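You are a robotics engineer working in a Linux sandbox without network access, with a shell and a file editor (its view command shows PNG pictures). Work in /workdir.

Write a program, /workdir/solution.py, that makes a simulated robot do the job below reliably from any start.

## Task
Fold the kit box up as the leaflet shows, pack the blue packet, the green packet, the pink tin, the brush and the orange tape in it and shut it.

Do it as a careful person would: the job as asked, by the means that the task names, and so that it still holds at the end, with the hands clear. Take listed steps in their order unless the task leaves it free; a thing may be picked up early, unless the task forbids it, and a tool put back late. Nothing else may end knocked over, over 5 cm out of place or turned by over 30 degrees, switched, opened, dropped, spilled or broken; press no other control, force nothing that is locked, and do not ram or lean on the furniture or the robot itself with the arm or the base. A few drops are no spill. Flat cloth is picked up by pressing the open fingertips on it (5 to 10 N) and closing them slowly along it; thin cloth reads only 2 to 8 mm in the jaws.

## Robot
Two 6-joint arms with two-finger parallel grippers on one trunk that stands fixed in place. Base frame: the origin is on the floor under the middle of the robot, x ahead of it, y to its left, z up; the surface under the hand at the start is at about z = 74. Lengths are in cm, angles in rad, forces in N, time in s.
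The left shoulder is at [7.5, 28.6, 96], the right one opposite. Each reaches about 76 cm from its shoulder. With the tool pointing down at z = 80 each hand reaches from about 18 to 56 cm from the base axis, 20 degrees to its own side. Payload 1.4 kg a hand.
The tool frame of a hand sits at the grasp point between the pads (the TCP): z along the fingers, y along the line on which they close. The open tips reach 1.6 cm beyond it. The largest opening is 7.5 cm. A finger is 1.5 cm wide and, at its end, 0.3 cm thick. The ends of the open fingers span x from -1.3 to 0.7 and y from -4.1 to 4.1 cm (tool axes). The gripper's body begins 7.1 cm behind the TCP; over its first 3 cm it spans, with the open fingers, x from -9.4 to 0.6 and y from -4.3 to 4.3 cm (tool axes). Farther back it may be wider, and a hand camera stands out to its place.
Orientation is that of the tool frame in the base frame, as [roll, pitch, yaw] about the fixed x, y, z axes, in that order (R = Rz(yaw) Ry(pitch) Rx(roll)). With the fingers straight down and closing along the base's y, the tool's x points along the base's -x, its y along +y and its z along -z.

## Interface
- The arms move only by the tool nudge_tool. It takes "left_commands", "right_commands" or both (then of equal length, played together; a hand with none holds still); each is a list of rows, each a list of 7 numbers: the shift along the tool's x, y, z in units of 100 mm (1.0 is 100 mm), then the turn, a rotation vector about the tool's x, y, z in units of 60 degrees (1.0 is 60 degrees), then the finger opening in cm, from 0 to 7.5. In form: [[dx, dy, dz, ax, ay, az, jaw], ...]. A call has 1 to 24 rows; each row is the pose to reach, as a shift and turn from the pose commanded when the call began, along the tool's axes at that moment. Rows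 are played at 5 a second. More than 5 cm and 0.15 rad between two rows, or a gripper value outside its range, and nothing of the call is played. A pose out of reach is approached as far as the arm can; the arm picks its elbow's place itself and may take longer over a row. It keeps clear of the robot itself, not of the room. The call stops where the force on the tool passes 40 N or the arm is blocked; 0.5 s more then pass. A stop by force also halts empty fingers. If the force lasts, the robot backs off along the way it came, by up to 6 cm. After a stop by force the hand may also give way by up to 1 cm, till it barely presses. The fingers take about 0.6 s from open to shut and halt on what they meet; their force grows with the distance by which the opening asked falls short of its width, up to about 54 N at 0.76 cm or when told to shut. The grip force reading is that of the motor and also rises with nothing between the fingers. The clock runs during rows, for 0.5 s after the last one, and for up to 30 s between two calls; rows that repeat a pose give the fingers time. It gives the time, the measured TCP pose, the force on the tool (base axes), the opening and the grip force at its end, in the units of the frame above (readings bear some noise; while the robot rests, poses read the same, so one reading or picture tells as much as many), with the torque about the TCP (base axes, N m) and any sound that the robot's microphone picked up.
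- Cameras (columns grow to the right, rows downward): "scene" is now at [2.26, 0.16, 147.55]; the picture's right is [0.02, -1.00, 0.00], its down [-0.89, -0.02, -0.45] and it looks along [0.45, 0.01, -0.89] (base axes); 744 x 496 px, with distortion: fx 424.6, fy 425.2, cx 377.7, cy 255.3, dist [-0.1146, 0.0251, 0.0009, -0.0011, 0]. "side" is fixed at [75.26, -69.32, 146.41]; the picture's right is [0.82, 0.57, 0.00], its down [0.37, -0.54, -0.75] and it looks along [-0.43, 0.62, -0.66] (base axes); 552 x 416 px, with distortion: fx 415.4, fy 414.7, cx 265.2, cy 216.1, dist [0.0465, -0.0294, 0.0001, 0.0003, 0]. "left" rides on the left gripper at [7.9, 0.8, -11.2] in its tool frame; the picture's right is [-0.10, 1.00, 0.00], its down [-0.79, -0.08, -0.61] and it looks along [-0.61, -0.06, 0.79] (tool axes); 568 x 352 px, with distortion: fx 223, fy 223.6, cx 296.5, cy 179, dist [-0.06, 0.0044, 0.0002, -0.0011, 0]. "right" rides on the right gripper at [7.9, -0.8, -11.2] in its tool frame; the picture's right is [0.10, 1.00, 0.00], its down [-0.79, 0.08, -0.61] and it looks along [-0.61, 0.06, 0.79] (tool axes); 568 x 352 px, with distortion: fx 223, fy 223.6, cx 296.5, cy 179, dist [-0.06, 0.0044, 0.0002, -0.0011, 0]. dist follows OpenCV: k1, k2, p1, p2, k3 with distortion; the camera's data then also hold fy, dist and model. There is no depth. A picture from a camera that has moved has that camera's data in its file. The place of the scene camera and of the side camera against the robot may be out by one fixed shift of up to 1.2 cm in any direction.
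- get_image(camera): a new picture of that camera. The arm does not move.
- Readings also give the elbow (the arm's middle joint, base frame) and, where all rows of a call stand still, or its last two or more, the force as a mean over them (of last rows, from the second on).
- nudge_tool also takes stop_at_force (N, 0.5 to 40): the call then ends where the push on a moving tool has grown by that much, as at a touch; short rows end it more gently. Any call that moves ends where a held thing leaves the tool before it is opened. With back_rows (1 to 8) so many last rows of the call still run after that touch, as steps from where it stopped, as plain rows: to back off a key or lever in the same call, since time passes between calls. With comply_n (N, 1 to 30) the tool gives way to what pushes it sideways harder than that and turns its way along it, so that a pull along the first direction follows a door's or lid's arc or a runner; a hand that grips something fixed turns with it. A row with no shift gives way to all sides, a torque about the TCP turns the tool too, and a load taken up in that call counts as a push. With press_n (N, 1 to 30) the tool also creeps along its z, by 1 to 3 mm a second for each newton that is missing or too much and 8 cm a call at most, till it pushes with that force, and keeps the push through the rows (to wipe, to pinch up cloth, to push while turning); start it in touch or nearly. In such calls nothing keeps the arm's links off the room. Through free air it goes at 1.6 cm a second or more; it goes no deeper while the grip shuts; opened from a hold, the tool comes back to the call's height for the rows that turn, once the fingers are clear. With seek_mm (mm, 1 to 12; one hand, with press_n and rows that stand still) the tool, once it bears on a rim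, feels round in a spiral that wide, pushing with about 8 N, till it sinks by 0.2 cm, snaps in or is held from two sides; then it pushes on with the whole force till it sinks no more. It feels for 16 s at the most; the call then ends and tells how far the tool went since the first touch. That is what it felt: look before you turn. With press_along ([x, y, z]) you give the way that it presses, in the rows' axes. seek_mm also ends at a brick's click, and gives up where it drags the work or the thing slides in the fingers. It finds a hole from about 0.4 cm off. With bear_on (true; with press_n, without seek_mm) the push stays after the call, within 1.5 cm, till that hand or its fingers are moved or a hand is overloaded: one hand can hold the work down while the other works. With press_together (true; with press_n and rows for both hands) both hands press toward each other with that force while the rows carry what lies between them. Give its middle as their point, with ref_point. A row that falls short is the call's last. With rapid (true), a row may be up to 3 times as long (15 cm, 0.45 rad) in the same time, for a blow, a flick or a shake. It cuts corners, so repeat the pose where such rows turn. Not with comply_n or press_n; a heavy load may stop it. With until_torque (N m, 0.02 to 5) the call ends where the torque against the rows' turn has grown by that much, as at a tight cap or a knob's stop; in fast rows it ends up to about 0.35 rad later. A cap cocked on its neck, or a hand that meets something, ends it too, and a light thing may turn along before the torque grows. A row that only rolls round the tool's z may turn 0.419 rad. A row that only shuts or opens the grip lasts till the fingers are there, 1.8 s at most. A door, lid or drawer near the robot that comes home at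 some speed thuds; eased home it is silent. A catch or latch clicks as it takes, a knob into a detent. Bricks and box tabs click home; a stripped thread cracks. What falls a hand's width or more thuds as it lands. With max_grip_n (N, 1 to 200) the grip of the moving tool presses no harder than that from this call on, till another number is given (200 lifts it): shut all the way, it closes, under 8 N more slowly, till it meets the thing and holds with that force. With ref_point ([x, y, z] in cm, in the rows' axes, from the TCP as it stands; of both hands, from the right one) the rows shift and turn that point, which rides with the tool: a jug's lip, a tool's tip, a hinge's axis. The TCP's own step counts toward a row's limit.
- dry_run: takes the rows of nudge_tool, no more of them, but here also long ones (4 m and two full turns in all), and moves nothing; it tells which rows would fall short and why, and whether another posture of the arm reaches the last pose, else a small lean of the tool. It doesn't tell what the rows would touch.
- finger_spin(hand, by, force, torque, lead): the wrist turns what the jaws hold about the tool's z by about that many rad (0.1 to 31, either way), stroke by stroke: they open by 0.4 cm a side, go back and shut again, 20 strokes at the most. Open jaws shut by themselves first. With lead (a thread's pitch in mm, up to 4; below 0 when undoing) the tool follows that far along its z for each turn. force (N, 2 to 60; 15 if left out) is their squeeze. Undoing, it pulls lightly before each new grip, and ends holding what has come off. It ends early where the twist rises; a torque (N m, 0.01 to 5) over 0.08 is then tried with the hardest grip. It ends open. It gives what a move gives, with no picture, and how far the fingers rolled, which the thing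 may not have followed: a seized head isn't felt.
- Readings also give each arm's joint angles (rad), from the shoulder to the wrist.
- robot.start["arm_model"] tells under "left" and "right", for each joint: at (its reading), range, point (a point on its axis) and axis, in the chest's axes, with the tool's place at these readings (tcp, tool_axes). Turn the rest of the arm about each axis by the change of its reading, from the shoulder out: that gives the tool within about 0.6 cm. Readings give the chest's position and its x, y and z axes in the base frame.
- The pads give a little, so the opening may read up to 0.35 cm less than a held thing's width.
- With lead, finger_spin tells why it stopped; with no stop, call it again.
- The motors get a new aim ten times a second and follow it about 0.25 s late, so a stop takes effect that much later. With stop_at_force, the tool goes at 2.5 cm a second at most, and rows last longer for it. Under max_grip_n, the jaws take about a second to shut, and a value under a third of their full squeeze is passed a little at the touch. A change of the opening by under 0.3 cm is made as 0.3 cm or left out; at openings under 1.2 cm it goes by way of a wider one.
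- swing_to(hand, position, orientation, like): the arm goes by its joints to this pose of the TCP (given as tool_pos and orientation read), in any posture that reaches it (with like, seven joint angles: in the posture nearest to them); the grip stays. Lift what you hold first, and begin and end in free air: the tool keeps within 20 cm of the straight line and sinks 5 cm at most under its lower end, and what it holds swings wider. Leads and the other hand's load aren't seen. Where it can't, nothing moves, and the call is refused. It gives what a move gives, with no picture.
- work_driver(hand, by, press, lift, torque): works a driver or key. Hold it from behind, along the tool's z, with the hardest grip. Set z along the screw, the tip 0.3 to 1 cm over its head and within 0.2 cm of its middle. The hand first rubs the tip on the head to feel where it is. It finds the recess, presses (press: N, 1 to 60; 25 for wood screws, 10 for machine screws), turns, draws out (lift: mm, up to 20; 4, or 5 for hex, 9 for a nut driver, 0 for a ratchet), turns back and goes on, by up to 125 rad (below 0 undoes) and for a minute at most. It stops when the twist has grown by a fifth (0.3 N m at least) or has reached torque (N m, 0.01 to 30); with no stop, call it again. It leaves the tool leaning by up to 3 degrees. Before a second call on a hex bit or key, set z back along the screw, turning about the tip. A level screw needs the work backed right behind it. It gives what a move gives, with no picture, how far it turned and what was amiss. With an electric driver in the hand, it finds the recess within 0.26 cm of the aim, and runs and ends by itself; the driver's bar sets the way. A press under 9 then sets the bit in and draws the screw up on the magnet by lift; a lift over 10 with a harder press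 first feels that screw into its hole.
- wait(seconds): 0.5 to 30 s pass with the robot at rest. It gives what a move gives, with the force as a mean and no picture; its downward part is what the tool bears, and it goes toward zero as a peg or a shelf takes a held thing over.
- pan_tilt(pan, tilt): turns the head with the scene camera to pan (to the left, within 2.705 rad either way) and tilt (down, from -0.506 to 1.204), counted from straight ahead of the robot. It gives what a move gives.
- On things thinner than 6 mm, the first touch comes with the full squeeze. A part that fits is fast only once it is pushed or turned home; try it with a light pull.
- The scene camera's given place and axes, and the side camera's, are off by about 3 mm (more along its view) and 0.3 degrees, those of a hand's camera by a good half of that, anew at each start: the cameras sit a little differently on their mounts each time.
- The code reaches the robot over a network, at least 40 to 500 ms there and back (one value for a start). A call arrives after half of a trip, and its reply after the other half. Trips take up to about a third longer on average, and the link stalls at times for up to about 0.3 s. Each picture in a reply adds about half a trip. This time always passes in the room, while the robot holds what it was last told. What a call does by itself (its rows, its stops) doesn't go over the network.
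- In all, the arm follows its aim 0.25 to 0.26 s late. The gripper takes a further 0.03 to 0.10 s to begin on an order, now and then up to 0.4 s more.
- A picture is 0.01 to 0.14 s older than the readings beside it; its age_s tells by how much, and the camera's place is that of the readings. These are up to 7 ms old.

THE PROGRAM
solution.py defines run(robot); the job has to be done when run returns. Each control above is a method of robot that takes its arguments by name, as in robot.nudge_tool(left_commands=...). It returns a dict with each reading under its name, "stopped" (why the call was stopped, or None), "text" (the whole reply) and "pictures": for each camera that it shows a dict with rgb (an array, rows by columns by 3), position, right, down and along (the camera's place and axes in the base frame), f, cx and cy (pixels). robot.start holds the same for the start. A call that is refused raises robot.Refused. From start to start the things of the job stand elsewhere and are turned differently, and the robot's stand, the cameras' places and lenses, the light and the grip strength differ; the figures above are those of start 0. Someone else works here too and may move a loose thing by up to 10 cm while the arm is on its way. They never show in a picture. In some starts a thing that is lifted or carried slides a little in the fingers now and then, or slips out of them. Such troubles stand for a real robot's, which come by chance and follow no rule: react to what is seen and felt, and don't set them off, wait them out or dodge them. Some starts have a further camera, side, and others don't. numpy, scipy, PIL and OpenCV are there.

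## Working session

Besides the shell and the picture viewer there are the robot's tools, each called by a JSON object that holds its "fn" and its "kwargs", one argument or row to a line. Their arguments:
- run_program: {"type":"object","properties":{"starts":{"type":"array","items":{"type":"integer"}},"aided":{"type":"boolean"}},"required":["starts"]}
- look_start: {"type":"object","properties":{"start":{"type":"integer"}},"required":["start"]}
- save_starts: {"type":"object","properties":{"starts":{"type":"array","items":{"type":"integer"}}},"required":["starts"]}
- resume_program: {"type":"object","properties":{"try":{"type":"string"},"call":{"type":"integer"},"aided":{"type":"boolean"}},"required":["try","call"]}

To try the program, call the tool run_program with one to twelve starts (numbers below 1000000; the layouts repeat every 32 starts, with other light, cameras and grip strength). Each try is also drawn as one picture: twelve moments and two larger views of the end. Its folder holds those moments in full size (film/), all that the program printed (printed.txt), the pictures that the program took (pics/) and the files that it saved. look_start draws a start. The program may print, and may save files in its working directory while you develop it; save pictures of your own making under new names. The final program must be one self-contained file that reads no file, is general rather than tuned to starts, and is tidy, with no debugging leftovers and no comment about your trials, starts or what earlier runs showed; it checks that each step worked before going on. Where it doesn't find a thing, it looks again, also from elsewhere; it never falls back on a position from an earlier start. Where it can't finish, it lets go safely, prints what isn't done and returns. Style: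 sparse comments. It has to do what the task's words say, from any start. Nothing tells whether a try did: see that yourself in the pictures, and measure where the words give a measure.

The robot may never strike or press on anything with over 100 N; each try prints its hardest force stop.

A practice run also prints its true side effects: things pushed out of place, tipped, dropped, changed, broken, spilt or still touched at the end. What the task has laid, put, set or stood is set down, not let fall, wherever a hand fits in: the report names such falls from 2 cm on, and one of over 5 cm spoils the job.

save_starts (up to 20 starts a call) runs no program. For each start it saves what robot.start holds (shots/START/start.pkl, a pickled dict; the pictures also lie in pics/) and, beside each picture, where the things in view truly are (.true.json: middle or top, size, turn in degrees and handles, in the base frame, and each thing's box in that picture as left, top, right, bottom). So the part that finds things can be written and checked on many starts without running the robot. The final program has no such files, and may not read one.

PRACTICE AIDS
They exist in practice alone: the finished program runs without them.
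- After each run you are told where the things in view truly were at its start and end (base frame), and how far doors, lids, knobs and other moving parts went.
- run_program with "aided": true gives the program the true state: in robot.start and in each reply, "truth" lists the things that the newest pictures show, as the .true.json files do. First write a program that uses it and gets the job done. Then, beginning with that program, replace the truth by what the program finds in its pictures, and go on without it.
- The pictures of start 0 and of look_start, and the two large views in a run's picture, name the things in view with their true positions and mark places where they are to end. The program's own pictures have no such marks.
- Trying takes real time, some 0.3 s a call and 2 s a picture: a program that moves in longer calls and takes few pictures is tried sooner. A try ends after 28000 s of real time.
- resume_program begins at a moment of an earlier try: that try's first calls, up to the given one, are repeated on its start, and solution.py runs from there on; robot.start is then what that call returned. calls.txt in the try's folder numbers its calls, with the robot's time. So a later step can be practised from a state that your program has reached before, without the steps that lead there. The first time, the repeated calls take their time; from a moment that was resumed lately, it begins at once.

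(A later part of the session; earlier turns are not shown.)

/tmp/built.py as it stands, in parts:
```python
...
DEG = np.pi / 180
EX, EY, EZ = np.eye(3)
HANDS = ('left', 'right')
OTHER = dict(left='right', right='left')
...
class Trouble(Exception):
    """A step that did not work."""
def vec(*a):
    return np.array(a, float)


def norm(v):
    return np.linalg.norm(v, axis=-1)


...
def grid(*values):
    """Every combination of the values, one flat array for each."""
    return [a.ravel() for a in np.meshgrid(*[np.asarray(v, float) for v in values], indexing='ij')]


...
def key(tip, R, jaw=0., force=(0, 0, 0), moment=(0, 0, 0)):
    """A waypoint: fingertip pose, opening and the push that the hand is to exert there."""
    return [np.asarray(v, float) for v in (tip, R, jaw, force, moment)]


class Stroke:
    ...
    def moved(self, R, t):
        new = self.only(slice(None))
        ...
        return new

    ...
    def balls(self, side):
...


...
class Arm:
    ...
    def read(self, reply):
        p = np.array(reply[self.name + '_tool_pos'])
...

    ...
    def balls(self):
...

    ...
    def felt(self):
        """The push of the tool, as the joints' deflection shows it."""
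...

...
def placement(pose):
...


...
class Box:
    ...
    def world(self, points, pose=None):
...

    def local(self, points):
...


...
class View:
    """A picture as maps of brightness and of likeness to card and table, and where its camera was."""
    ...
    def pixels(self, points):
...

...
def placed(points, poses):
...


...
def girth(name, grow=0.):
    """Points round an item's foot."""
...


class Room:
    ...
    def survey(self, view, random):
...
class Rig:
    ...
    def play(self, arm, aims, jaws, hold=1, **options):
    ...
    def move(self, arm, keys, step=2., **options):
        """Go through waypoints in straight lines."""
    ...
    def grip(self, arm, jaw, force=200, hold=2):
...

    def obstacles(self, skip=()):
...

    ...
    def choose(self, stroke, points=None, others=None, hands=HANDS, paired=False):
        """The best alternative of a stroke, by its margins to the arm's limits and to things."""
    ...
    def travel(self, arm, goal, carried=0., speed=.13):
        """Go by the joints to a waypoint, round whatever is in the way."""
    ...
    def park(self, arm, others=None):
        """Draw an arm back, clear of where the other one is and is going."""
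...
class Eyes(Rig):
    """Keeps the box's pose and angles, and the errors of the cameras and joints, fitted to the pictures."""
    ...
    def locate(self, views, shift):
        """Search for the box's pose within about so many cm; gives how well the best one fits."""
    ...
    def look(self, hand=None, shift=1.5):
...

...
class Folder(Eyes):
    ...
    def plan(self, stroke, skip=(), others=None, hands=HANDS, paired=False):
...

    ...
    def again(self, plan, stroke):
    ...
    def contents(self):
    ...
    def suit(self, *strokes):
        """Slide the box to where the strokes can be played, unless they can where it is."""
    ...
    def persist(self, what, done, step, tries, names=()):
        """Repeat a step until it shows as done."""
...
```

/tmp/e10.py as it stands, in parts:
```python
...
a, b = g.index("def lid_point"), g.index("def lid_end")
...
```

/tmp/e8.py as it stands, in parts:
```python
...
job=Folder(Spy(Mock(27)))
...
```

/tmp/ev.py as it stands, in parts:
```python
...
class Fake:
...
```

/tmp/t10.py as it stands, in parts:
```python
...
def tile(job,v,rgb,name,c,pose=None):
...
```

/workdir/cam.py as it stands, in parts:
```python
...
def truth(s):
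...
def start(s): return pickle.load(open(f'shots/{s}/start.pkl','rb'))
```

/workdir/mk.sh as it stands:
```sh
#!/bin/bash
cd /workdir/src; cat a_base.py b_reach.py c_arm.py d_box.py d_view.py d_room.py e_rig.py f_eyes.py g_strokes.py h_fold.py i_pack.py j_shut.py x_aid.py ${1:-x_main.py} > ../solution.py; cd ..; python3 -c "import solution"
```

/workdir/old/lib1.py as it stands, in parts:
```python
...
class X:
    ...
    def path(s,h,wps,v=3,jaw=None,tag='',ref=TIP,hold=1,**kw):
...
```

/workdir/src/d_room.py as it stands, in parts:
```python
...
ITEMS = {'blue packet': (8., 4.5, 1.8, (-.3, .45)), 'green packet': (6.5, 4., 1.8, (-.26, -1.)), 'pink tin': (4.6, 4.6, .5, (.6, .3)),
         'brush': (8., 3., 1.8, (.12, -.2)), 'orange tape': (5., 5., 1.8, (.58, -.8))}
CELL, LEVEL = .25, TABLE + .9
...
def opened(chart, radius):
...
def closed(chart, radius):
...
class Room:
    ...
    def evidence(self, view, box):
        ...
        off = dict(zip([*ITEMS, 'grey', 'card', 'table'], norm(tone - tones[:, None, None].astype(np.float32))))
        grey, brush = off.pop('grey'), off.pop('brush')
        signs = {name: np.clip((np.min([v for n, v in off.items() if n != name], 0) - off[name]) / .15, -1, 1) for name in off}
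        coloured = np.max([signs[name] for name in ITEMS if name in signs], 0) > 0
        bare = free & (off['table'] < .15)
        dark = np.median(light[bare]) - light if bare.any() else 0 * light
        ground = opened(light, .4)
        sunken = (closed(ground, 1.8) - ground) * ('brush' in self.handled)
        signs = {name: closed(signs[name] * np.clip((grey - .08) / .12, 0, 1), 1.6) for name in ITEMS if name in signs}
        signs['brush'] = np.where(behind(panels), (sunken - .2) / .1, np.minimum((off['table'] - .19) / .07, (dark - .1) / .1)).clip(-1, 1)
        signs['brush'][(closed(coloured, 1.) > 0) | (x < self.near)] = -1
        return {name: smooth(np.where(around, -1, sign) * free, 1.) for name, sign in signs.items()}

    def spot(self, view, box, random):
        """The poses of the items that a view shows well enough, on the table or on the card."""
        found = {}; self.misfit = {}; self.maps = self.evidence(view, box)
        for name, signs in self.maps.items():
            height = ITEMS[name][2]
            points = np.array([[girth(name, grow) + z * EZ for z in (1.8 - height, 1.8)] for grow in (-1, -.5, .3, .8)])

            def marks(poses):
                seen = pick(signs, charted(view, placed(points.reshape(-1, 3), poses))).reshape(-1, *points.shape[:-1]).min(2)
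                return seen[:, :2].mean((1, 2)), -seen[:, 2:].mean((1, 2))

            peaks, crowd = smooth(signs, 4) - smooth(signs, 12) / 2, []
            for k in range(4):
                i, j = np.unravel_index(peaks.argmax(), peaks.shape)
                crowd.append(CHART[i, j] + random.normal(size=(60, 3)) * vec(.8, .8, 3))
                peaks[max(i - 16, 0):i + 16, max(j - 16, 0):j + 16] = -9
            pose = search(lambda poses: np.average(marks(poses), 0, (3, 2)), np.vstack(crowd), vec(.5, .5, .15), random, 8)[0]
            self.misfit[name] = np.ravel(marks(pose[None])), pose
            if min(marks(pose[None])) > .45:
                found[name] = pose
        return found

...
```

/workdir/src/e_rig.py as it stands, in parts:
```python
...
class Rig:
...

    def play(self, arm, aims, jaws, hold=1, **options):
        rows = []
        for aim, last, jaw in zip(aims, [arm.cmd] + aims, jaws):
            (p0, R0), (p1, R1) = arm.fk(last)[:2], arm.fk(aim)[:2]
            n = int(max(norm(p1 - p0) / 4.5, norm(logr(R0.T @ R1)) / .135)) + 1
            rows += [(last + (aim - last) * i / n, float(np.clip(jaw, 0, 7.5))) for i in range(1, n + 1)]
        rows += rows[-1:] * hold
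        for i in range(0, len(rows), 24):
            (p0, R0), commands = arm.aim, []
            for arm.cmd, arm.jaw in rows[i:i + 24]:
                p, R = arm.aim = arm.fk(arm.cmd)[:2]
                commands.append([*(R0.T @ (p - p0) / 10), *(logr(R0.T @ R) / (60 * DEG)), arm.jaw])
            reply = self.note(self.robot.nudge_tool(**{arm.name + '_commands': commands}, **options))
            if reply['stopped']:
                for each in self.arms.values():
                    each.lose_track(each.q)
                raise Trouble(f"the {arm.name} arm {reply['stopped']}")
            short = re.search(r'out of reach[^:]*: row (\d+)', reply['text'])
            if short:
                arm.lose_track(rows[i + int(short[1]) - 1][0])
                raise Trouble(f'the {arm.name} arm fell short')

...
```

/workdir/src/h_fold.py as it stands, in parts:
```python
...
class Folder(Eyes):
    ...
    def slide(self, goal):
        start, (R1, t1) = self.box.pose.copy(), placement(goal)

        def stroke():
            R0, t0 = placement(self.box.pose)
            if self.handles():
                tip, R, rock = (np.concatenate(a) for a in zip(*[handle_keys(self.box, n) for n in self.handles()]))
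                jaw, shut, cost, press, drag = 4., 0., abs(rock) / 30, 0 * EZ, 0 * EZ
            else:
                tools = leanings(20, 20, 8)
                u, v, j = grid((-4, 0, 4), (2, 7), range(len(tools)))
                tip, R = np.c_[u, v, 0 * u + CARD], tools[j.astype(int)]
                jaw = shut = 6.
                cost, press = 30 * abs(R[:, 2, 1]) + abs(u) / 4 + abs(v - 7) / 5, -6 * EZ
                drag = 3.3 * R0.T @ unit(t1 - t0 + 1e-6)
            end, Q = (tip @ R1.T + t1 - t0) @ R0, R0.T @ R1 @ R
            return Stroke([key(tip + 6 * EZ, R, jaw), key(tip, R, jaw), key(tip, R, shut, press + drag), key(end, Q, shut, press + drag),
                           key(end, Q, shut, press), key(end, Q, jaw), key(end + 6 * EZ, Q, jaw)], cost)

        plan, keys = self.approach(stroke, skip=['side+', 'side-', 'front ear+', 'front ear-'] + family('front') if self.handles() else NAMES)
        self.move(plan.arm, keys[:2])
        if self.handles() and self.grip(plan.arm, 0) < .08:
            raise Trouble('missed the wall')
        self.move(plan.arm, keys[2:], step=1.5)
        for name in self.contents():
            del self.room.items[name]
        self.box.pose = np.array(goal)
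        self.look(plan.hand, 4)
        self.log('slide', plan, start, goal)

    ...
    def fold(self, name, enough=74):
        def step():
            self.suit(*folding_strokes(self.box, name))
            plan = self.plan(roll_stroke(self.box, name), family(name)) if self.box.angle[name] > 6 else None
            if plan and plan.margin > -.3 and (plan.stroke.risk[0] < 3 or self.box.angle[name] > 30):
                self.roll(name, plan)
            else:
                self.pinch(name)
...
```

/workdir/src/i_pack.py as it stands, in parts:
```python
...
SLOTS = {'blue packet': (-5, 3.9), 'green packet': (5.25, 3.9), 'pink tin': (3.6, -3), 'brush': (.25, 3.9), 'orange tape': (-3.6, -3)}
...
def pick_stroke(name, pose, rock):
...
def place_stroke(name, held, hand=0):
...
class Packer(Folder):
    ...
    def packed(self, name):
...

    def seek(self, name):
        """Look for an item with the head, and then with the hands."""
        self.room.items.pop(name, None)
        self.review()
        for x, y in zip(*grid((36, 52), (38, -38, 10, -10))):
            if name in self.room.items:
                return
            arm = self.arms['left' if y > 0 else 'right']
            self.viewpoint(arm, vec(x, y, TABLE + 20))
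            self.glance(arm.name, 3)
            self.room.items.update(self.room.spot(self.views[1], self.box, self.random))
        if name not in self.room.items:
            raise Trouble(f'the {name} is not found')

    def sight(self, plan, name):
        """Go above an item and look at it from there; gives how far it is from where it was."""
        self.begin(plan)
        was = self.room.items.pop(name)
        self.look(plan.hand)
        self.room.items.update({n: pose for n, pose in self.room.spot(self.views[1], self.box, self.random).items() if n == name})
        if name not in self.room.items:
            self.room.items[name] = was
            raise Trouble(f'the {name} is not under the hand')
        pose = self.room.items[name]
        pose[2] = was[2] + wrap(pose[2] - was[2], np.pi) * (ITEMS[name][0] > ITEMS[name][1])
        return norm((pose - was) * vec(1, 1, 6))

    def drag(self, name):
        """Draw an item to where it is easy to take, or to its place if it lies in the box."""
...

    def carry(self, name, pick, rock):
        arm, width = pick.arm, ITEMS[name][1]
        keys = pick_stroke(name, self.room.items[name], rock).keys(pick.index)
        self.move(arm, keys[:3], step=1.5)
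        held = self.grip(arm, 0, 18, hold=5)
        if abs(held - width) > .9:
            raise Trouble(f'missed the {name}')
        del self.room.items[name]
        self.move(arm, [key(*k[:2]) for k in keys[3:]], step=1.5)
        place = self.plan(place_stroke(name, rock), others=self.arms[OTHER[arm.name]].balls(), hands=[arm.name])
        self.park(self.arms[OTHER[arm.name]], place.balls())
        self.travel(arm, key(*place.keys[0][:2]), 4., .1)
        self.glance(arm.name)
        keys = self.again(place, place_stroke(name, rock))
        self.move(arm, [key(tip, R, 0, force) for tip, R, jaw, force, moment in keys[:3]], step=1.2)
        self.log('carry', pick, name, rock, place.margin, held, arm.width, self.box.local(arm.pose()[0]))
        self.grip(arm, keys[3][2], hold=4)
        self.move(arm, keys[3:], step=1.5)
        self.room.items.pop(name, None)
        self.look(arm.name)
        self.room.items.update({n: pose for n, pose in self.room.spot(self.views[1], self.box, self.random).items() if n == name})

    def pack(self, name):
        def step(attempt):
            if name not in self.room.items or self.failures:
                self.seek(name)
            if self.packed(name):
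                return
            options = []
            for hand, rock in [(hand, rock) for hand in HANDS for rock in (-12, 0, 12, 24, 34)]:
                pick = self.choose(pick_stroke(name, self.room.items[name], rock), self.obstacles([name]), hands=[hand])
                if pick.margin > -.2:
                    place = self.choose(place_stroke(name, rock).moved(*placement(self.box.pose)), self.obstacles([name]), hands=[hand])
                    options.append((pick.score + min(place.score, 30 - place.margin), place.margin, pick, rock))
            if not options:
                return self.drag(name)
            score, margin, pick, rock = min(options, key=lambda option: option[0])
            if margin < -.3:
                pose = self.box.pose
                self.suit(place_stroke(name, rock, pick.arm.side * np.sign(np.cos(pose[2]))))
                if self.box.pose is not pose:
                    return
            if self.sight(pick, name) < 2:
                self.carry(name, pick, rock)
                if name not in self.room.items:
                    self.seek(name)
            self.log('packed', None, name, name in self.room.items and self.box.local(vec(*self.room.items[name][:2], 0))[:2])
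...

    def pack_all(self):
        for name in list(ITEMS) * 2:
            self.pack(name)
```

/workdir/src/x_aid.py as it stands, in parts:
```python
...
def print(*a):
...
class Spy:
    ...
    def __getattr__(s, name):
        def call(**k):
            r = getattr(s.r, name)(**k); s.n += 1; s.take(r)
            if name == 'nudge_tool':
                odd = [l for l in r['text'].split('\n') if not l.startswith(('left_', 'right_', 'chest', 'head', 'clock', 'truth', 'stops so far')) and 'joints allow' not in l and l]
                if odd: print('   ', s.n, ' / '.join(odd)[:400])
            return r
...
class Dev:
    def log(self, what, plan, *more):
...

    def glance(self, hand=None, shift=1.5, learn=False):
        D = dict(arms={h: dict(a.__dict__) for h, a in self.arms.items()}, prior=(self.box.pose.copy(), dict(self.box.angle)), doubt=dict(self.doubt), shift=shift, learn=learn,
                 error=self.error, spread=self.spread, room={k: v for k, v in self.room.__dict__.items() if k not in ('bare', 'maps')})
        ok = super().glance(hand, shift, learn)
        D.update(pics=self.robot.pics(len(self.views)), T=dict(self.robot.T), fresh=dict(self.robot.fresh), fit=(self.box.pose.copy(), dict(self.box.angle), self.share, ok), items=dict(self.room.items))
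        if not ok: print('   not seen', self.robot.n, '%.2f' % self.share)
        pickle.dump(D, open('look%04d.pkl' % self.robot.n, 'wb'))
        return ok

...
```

View /workdir/v/a.png

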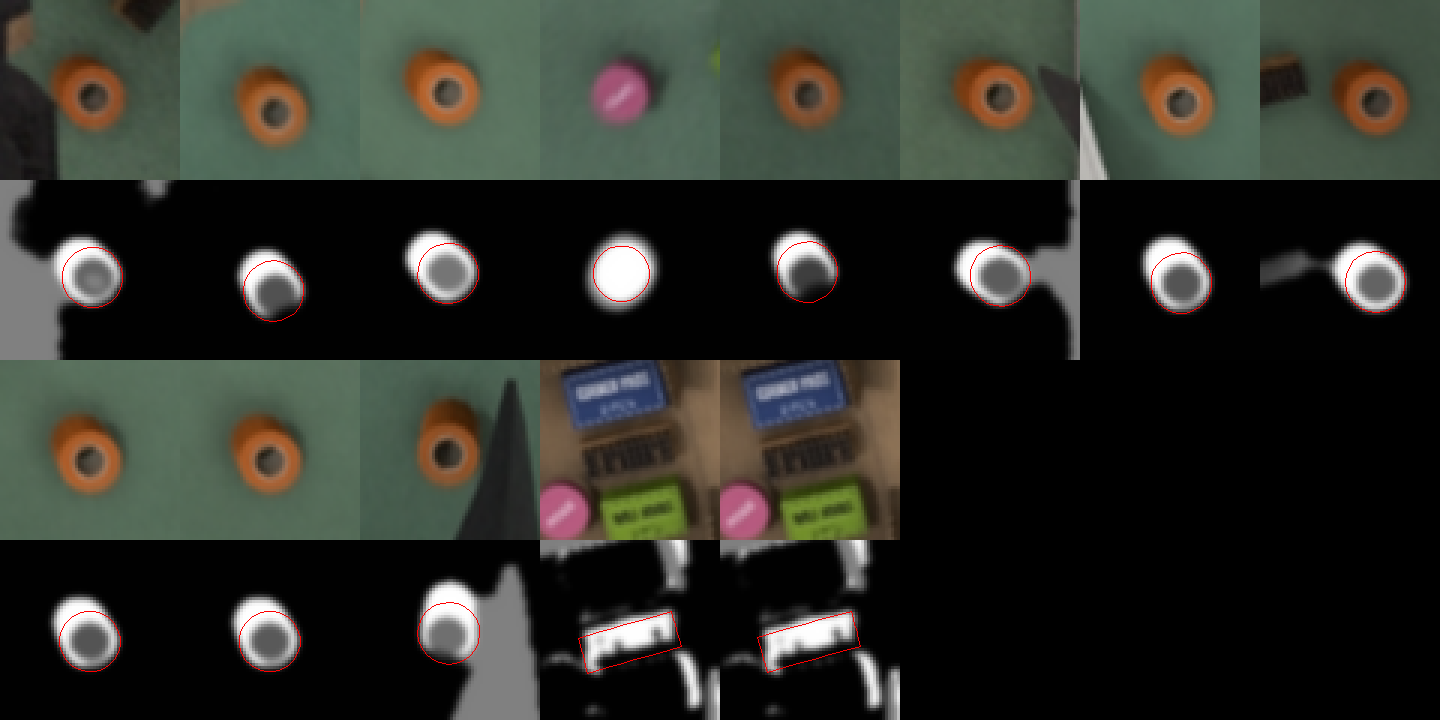

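```bash
cd /workdir; python3 - <<'E'
import sys; sys.path.append('/tmp'); from sub import *
R='/workdir/src/d_room.py'; P='/workdir/src/i_pack.py'
sub(R,"        signs = {name: closed(signs[name] * np.clip((grey - .08) / .12, 0, 1), 1.6) for name in ITEMS if name in signs}\n",
"""        signs = {name: signs[name] * np.clip((grey - .08) / .12, 0, 1) for name in ITEMS if name in signs}
        signs = {name: np.maximum(sign, 2 * closed(opened(sign > .1, .3), 2.2) - 1) for name, sign in signs.items()}
""")
sub(R,"(-1, -.5, .3, .8)","(-1, -.45, .45, .9)")
sub(R,"""            if min(marks(pose[None])) > .45:""","""            inside, outside = marks(pose[None])
            if inside > .2 and outside > .35 and inside + outside > 1.1:""")
s=open(P).read()
a=s.index('    def carry('); b=s.index('    def pack_all')
s=s[:a]+'''    def carry(self, name, pick, rock):
        arm, width = pick.arm, ITEMS[name][1]
        keys = pick_stroke(name, self.room.items[name], rock).keys(pick.index)
        self.move(arm, keys[:3], step=1.5)
        held = self.grip(arm, 0, 18, hold=5)
        del self.room.items[name]
        if abs(held - width) > .9:
            raise Trouble(f'missed the {name}')
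        self.room.handled.add(name)
        self.move(arm, [key(*k[:2]) for k in keys[3:]], step=1.5)
        place = self.plan(place_stroke(name, rock), others=self.arms[OTHER[arm.name]].balls(), hands=[arm.name])
        self.park(self.arms[OTHER[arm.name]], place.balls())
        self.travel(arm, key(*place.keys[0][:2]), 4., .1)
        self.glance(arm.name)
        keys = self.again(place, place_stroke(name, rock))
        self.move(arm, [key(tip, R, 0, force) for tip, R, jaw, force, moment in keys[:3]], step=1.2)
        self.log('carry', pick, name, rock, place.margin, held, arm.width, self.box.local(arm.pose()[0]))
        if abs(arm.width - width) > .9:
            raise Trouble(f'lost the {name}')
        self.grip(arm, keys[3][2], hold=4)
        self.move(arm, keys[3:], step=1.5)
        self.room.items[name] = vec(*self.box.world(vec(*SLOTS[name], 0))[:2], self.box.pose[2] + np.pi / 2)
        self.look(arm.name)
        self.spot_with_hand([name])

    def pack(self, name):
        def step():
            if name not in self.room.items or self.failures:
                self.seek(name)
            if self.packed(name):
                return
            options = []
            for hand, rock in [(hand, rock) for hand in HANDS for rock in (-12, 0, 12, 24, 34)]:
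                pick = self.choose(pick_stroke(name, self.room.items[name], rock), self.obstacles([name]), hands=[hand])
                if pick.margin > -.2:
                    place = self.choose(place_stroke(name, rock).moved(*placement(self.box.pose)), self.obstacles([name]), hands=[hand])
                    options.append((pick.score + min(place.score, 30 - place.margin), place.margin, pick, rock))
            if not options:
                return self.drag(name)
            score, margin, pick, rock = min(options, key=lambda option: option[0])
            if margin < -.3:
                pose = self.box.pose
                self.suit(place_stroke(name, rock, pick.arm.side * np.sign(np.cos(pose[2]))))
                if self.box.pose is not pose:
                    return
            if self.sight(pick, name) < 2:
                self.carry(name, pick, rock)
            self.log('packed', None, name, self.box.local(vec(*self.room.items[name][:2], 0))[:2])
        self.persist('packing the ' + name, lambda: self.packed(name), step, 9)

'''+s[b:]
s=s.replace("""            self.room.items.update(self.room.spot(self.views[1], self.box, self.random))
""","""            self.spot_with_hand(set(ITEMS) - set(self.room.items))
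""").replace("""        self.room.items.update({n: pose for n, pose in self.room.spot(self.views[1], self.box, self.random).items() if n == name})
        if name not in""","""        self.spot_with_hand([name])
        if name not in""").replace("""    def seek(self""","""    def spot_with_hand(self, names):
        self.room.items.update({name: pose for name, pose in self.room.spot(self.views[1], self.box, self.random).items() if name in names})

    def seek(self""")
open(P,'w').write(s)
sub(H,"""        for name in self.contents():
            del self.room.items[name]
        self.box.pose = np.array(goal)
        self.look(plan.hand, 4)
""","""        old, riding = Box(self.box.pose), {name: self.room.items.pop(name) for name in self.contents()}
        self.box.pose = np.array(goal)
        self.look(plan.hand, 4)
        for name, pose in riding.items():
            self.room.items.setdefault(name, vec(*self.box.world(old.local(pose * vec(1, 1, 0)))[:2], pose[2] + self.box.pose[2] - old.pose[2]))
""")
sub('/workdir/src/j_shut.py',"def step(attempt)","def step()")
X='/workdir/src/x_aid.py'
sub(X,"    def glance(self","""    def play(self, arm, aims, jaws, hold=1, **options):
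        try:
            return super().play(arm, aims, jaws, hold, **options)
        finally:
            r = self.robot.reply; F = np.array(r[arm.name + '_contact_force'])
            if norm(F) > 15 or norm(arm.force[:3]) > 10:
                with open('forces.txt', 'a') as f: builtins.print(self.robot.n, arm.name[0], 'plan', arm.force[:3], 'read', F, 'felt', arm.felt(), 'q', arm.q, 'tip', arm.pose()[0], 'z', arm.pose()[1][:, 2], 'w %.1f' % arm.width, r['stopped'] or '', file=f)

    def glance(self""")
sub(X,"            if name == 'nudge_tool':\n","            if name == 'nudge_tool':\n                s.reply = r\n")
E
python3 /tmp/t4.py | grep -v survey; python3 /tmp/t9.py | grep -E "br|or" | cut -c1-150 | sed 's/bl [^|]*|//; s/gr [^|]*|//; s/pi [^|]*|//' | tail -12; ./mk.sh
```

```text
4 orange tape False False [0.14 1.  ] 0.3 0
7 orange tape False False [-0.04  1.  ] 0.2 0
20 orange tape False False [0.18 0.99] 0.6 0
21 brush False False [0.05 0.97] 0.5 4
27 green packet True False [0.91 0.97] 0.9 1
28 blue packet True True [0.56 0.64] 0.9 0
blue packet 17 [0.41 0.7  0.85 0.93] [0.47 0.64] false max -0.099758305
green packet 17 [0.33 0.84 0.85 0.94] [0.55 0.65] false max -0.03490286
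pink tin 14 [0.3  0.   0.97 0.73] [0.95 0.62] false max -0.015920086
brush 18 [0.35 1.3  0.65 0.99] [0.38 0.96] false max 0
orange tape 16 [0.44 0.   0.65 0.99] [0.36 0.94] false max 0
638 l ! or 0.26 0.90 e0.8 | br 0.66 0.99 e0.6 a-2
646 s    !or 0.31 0.66 e0.5 | br 0.32 0.96 e0.5 a-1
646 l   or 0.83 0.99 e0.5
654 s    or 0.43 0.99 e0.5 | br 0.70 0.98 e0.5 a-2
654 l br 0.67 0.99 e0.4 a-1
665 l !  ! br 0.92 0.90 e0.7 a-4
670 s    or 0.43 0.99 e0.5 | !br 0.17 0.95 e0.4 a2
670 l or 0.31 0.92 e0.8
678 s    or 0.43 0.68 e0.6 | !br 0.18 0.94 e0.4 a1
678 l   or 0.83 0.99 e0.6
686 s    or 0.42 1.00 e0.5 | !br 0.18 0.95 e0.4 a1
686 l or 0.81 0.99 e0.5
```

```bash
cd /workdir; cat > /tmp/t11.py <<'E'
exec(open('/tmp/t10.py').read().split("if __name__")[0])
ims=[]
for s in (4,7,20,21,3,5):
    st=cam.start(s); T=cam.truth(s); job=Eyes(Fake(st)); b=T['kit box']
    v=View('scene',st['pictures']['scene'],job.arms,job.tally['scene'],job.error[:12])
    job.box=Box(vec(*b['centre'][:2],b['yaw']*DEG)); job.locate([v],1.5); job.room.survey(v,job.random); r=job.room; F=r.spot(v,job.box,job.random)
    n='brush' if s==21 else 'orange tape'; p=r.misfit[n][1]
    P=v.pixels(placed(girth(n,-.6)+1.8*EZ,p)); print(s,np.percentile(pick(v.tone,P),(10,50,90),axis=0).T.ravel(), 'card',pick(v.tone,v.pixels(job.box.world(np.c_[np.array(grid((-4,0,4),(-4,0,4))).T,[0]*9]))).mean(0))
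    ims.append(tile(job,v,st['pictures']['scene']['rgb'],n,T[n]['centre'],p))
cv2.imwrite('v/a.png',np.hstack(ims))
E
python3 /tmp/t11.py
```

```text
4 [ 0.41  0.47  0.52 -0.6  -0.54 -0.45] card [ 0.17 -0.25]
7 [ 0.4   0.49  0.52 -0.59 -0.55 -0.46] card [ 0.17 -0.25]
20 [ 0.44  0.49  0.53 -0.62 -0.55 -0.48] card [ 0.18 -0.25]
21 [ 0.    0.13  0.22 -0.23 -0.17 -0.07] card [ 0.17 -0.26]
3 [ 0.47  0.51  0.55 -0.65 -0.57 -0.52] card [ 0.17 -0.24]
5 [ 0.48  0.51  0.55 -0.7  -0.61 -0.56] card [ 0.18 -0.26]
```

View /workdir/v/a.png

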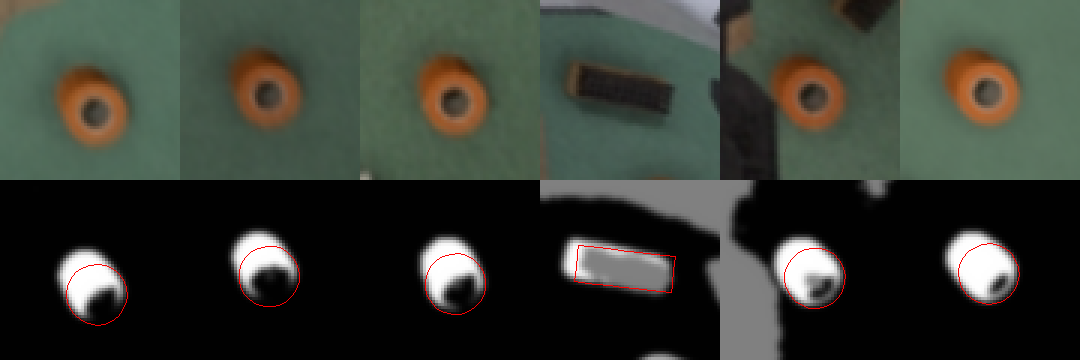

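```bash
cd /workdir; python3 - <<'E'
import sys; sys.path.append('/tmp'); from sub import *
R='/workdir/src/d_room.py'
sub(R,"(.58, -.8)","(.52, -.6)")
sub(R,"closed(opened(sign > .1, .3), 2.2)","closed(sign > .1, 2.2)")
sub(R,"""if inside > .2 and outside > .35 and inside + outside > 1.1:""","""if inside > .12 and outside > .35 and inside + outside > 1.05:""")
E
python3 /tmp/t4.py | grep -v survey; python3 /tmp/t9.py | grep -E "br|or" | cut -c1-150 | sed 's/bl [^|]*|//; s/gr [^|]*|//; s/pi [^|]*|//' | tail -9; ./mk.sh
```

```text
21 brush False False [0.05 0.97] 0.5 4
27 green packet True False [0.91 0.97] 0.9 1
28 blue packet True True [0.56 0.64] 0.9 0
blue packet 17 [0.41 0.66 0.85 0.93] [0.47 0.64] false max -0.099758305
green packet 17 [0.33 0.92 0.86 0.94] [0.55 0.65] false max -0.03490286
pink tin 14 [0.29 0.   0.97 0.73] [0.95 0.62] false max -0.015920086
brush 18 [0.35 1.3  0.65 0.99] [0.38 0.96] false max 0
orange tape 19 [0.4  0.   0.87 0.98] [0.75 0.92] false max 0
654 s    or 0.86 0.99 e0.5 | br 0.70 0.98 e0.5 a-2
654 l !or 0.12 0.74 e0.5 | br 0.67 0.99 e0.4 a-1
665 l   ! br 0.91 0.90 e0.7 a-4
670 s    or 0.86 0.99 e0.5 | br 0.16 0.95 e0.5 a2
670 l or 0.76 0.92 e0.9
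678 s    or 0.52 0.66 e0.5 | br 0.18 0.94 e0.4 a1
678 l   or 0.88 0.98 e0.6
686 s    or 0.86 0.99 e0.5 | br 0.18 0.95 e0.4 a1
686 l or 0.87 0.98 e0.5
```

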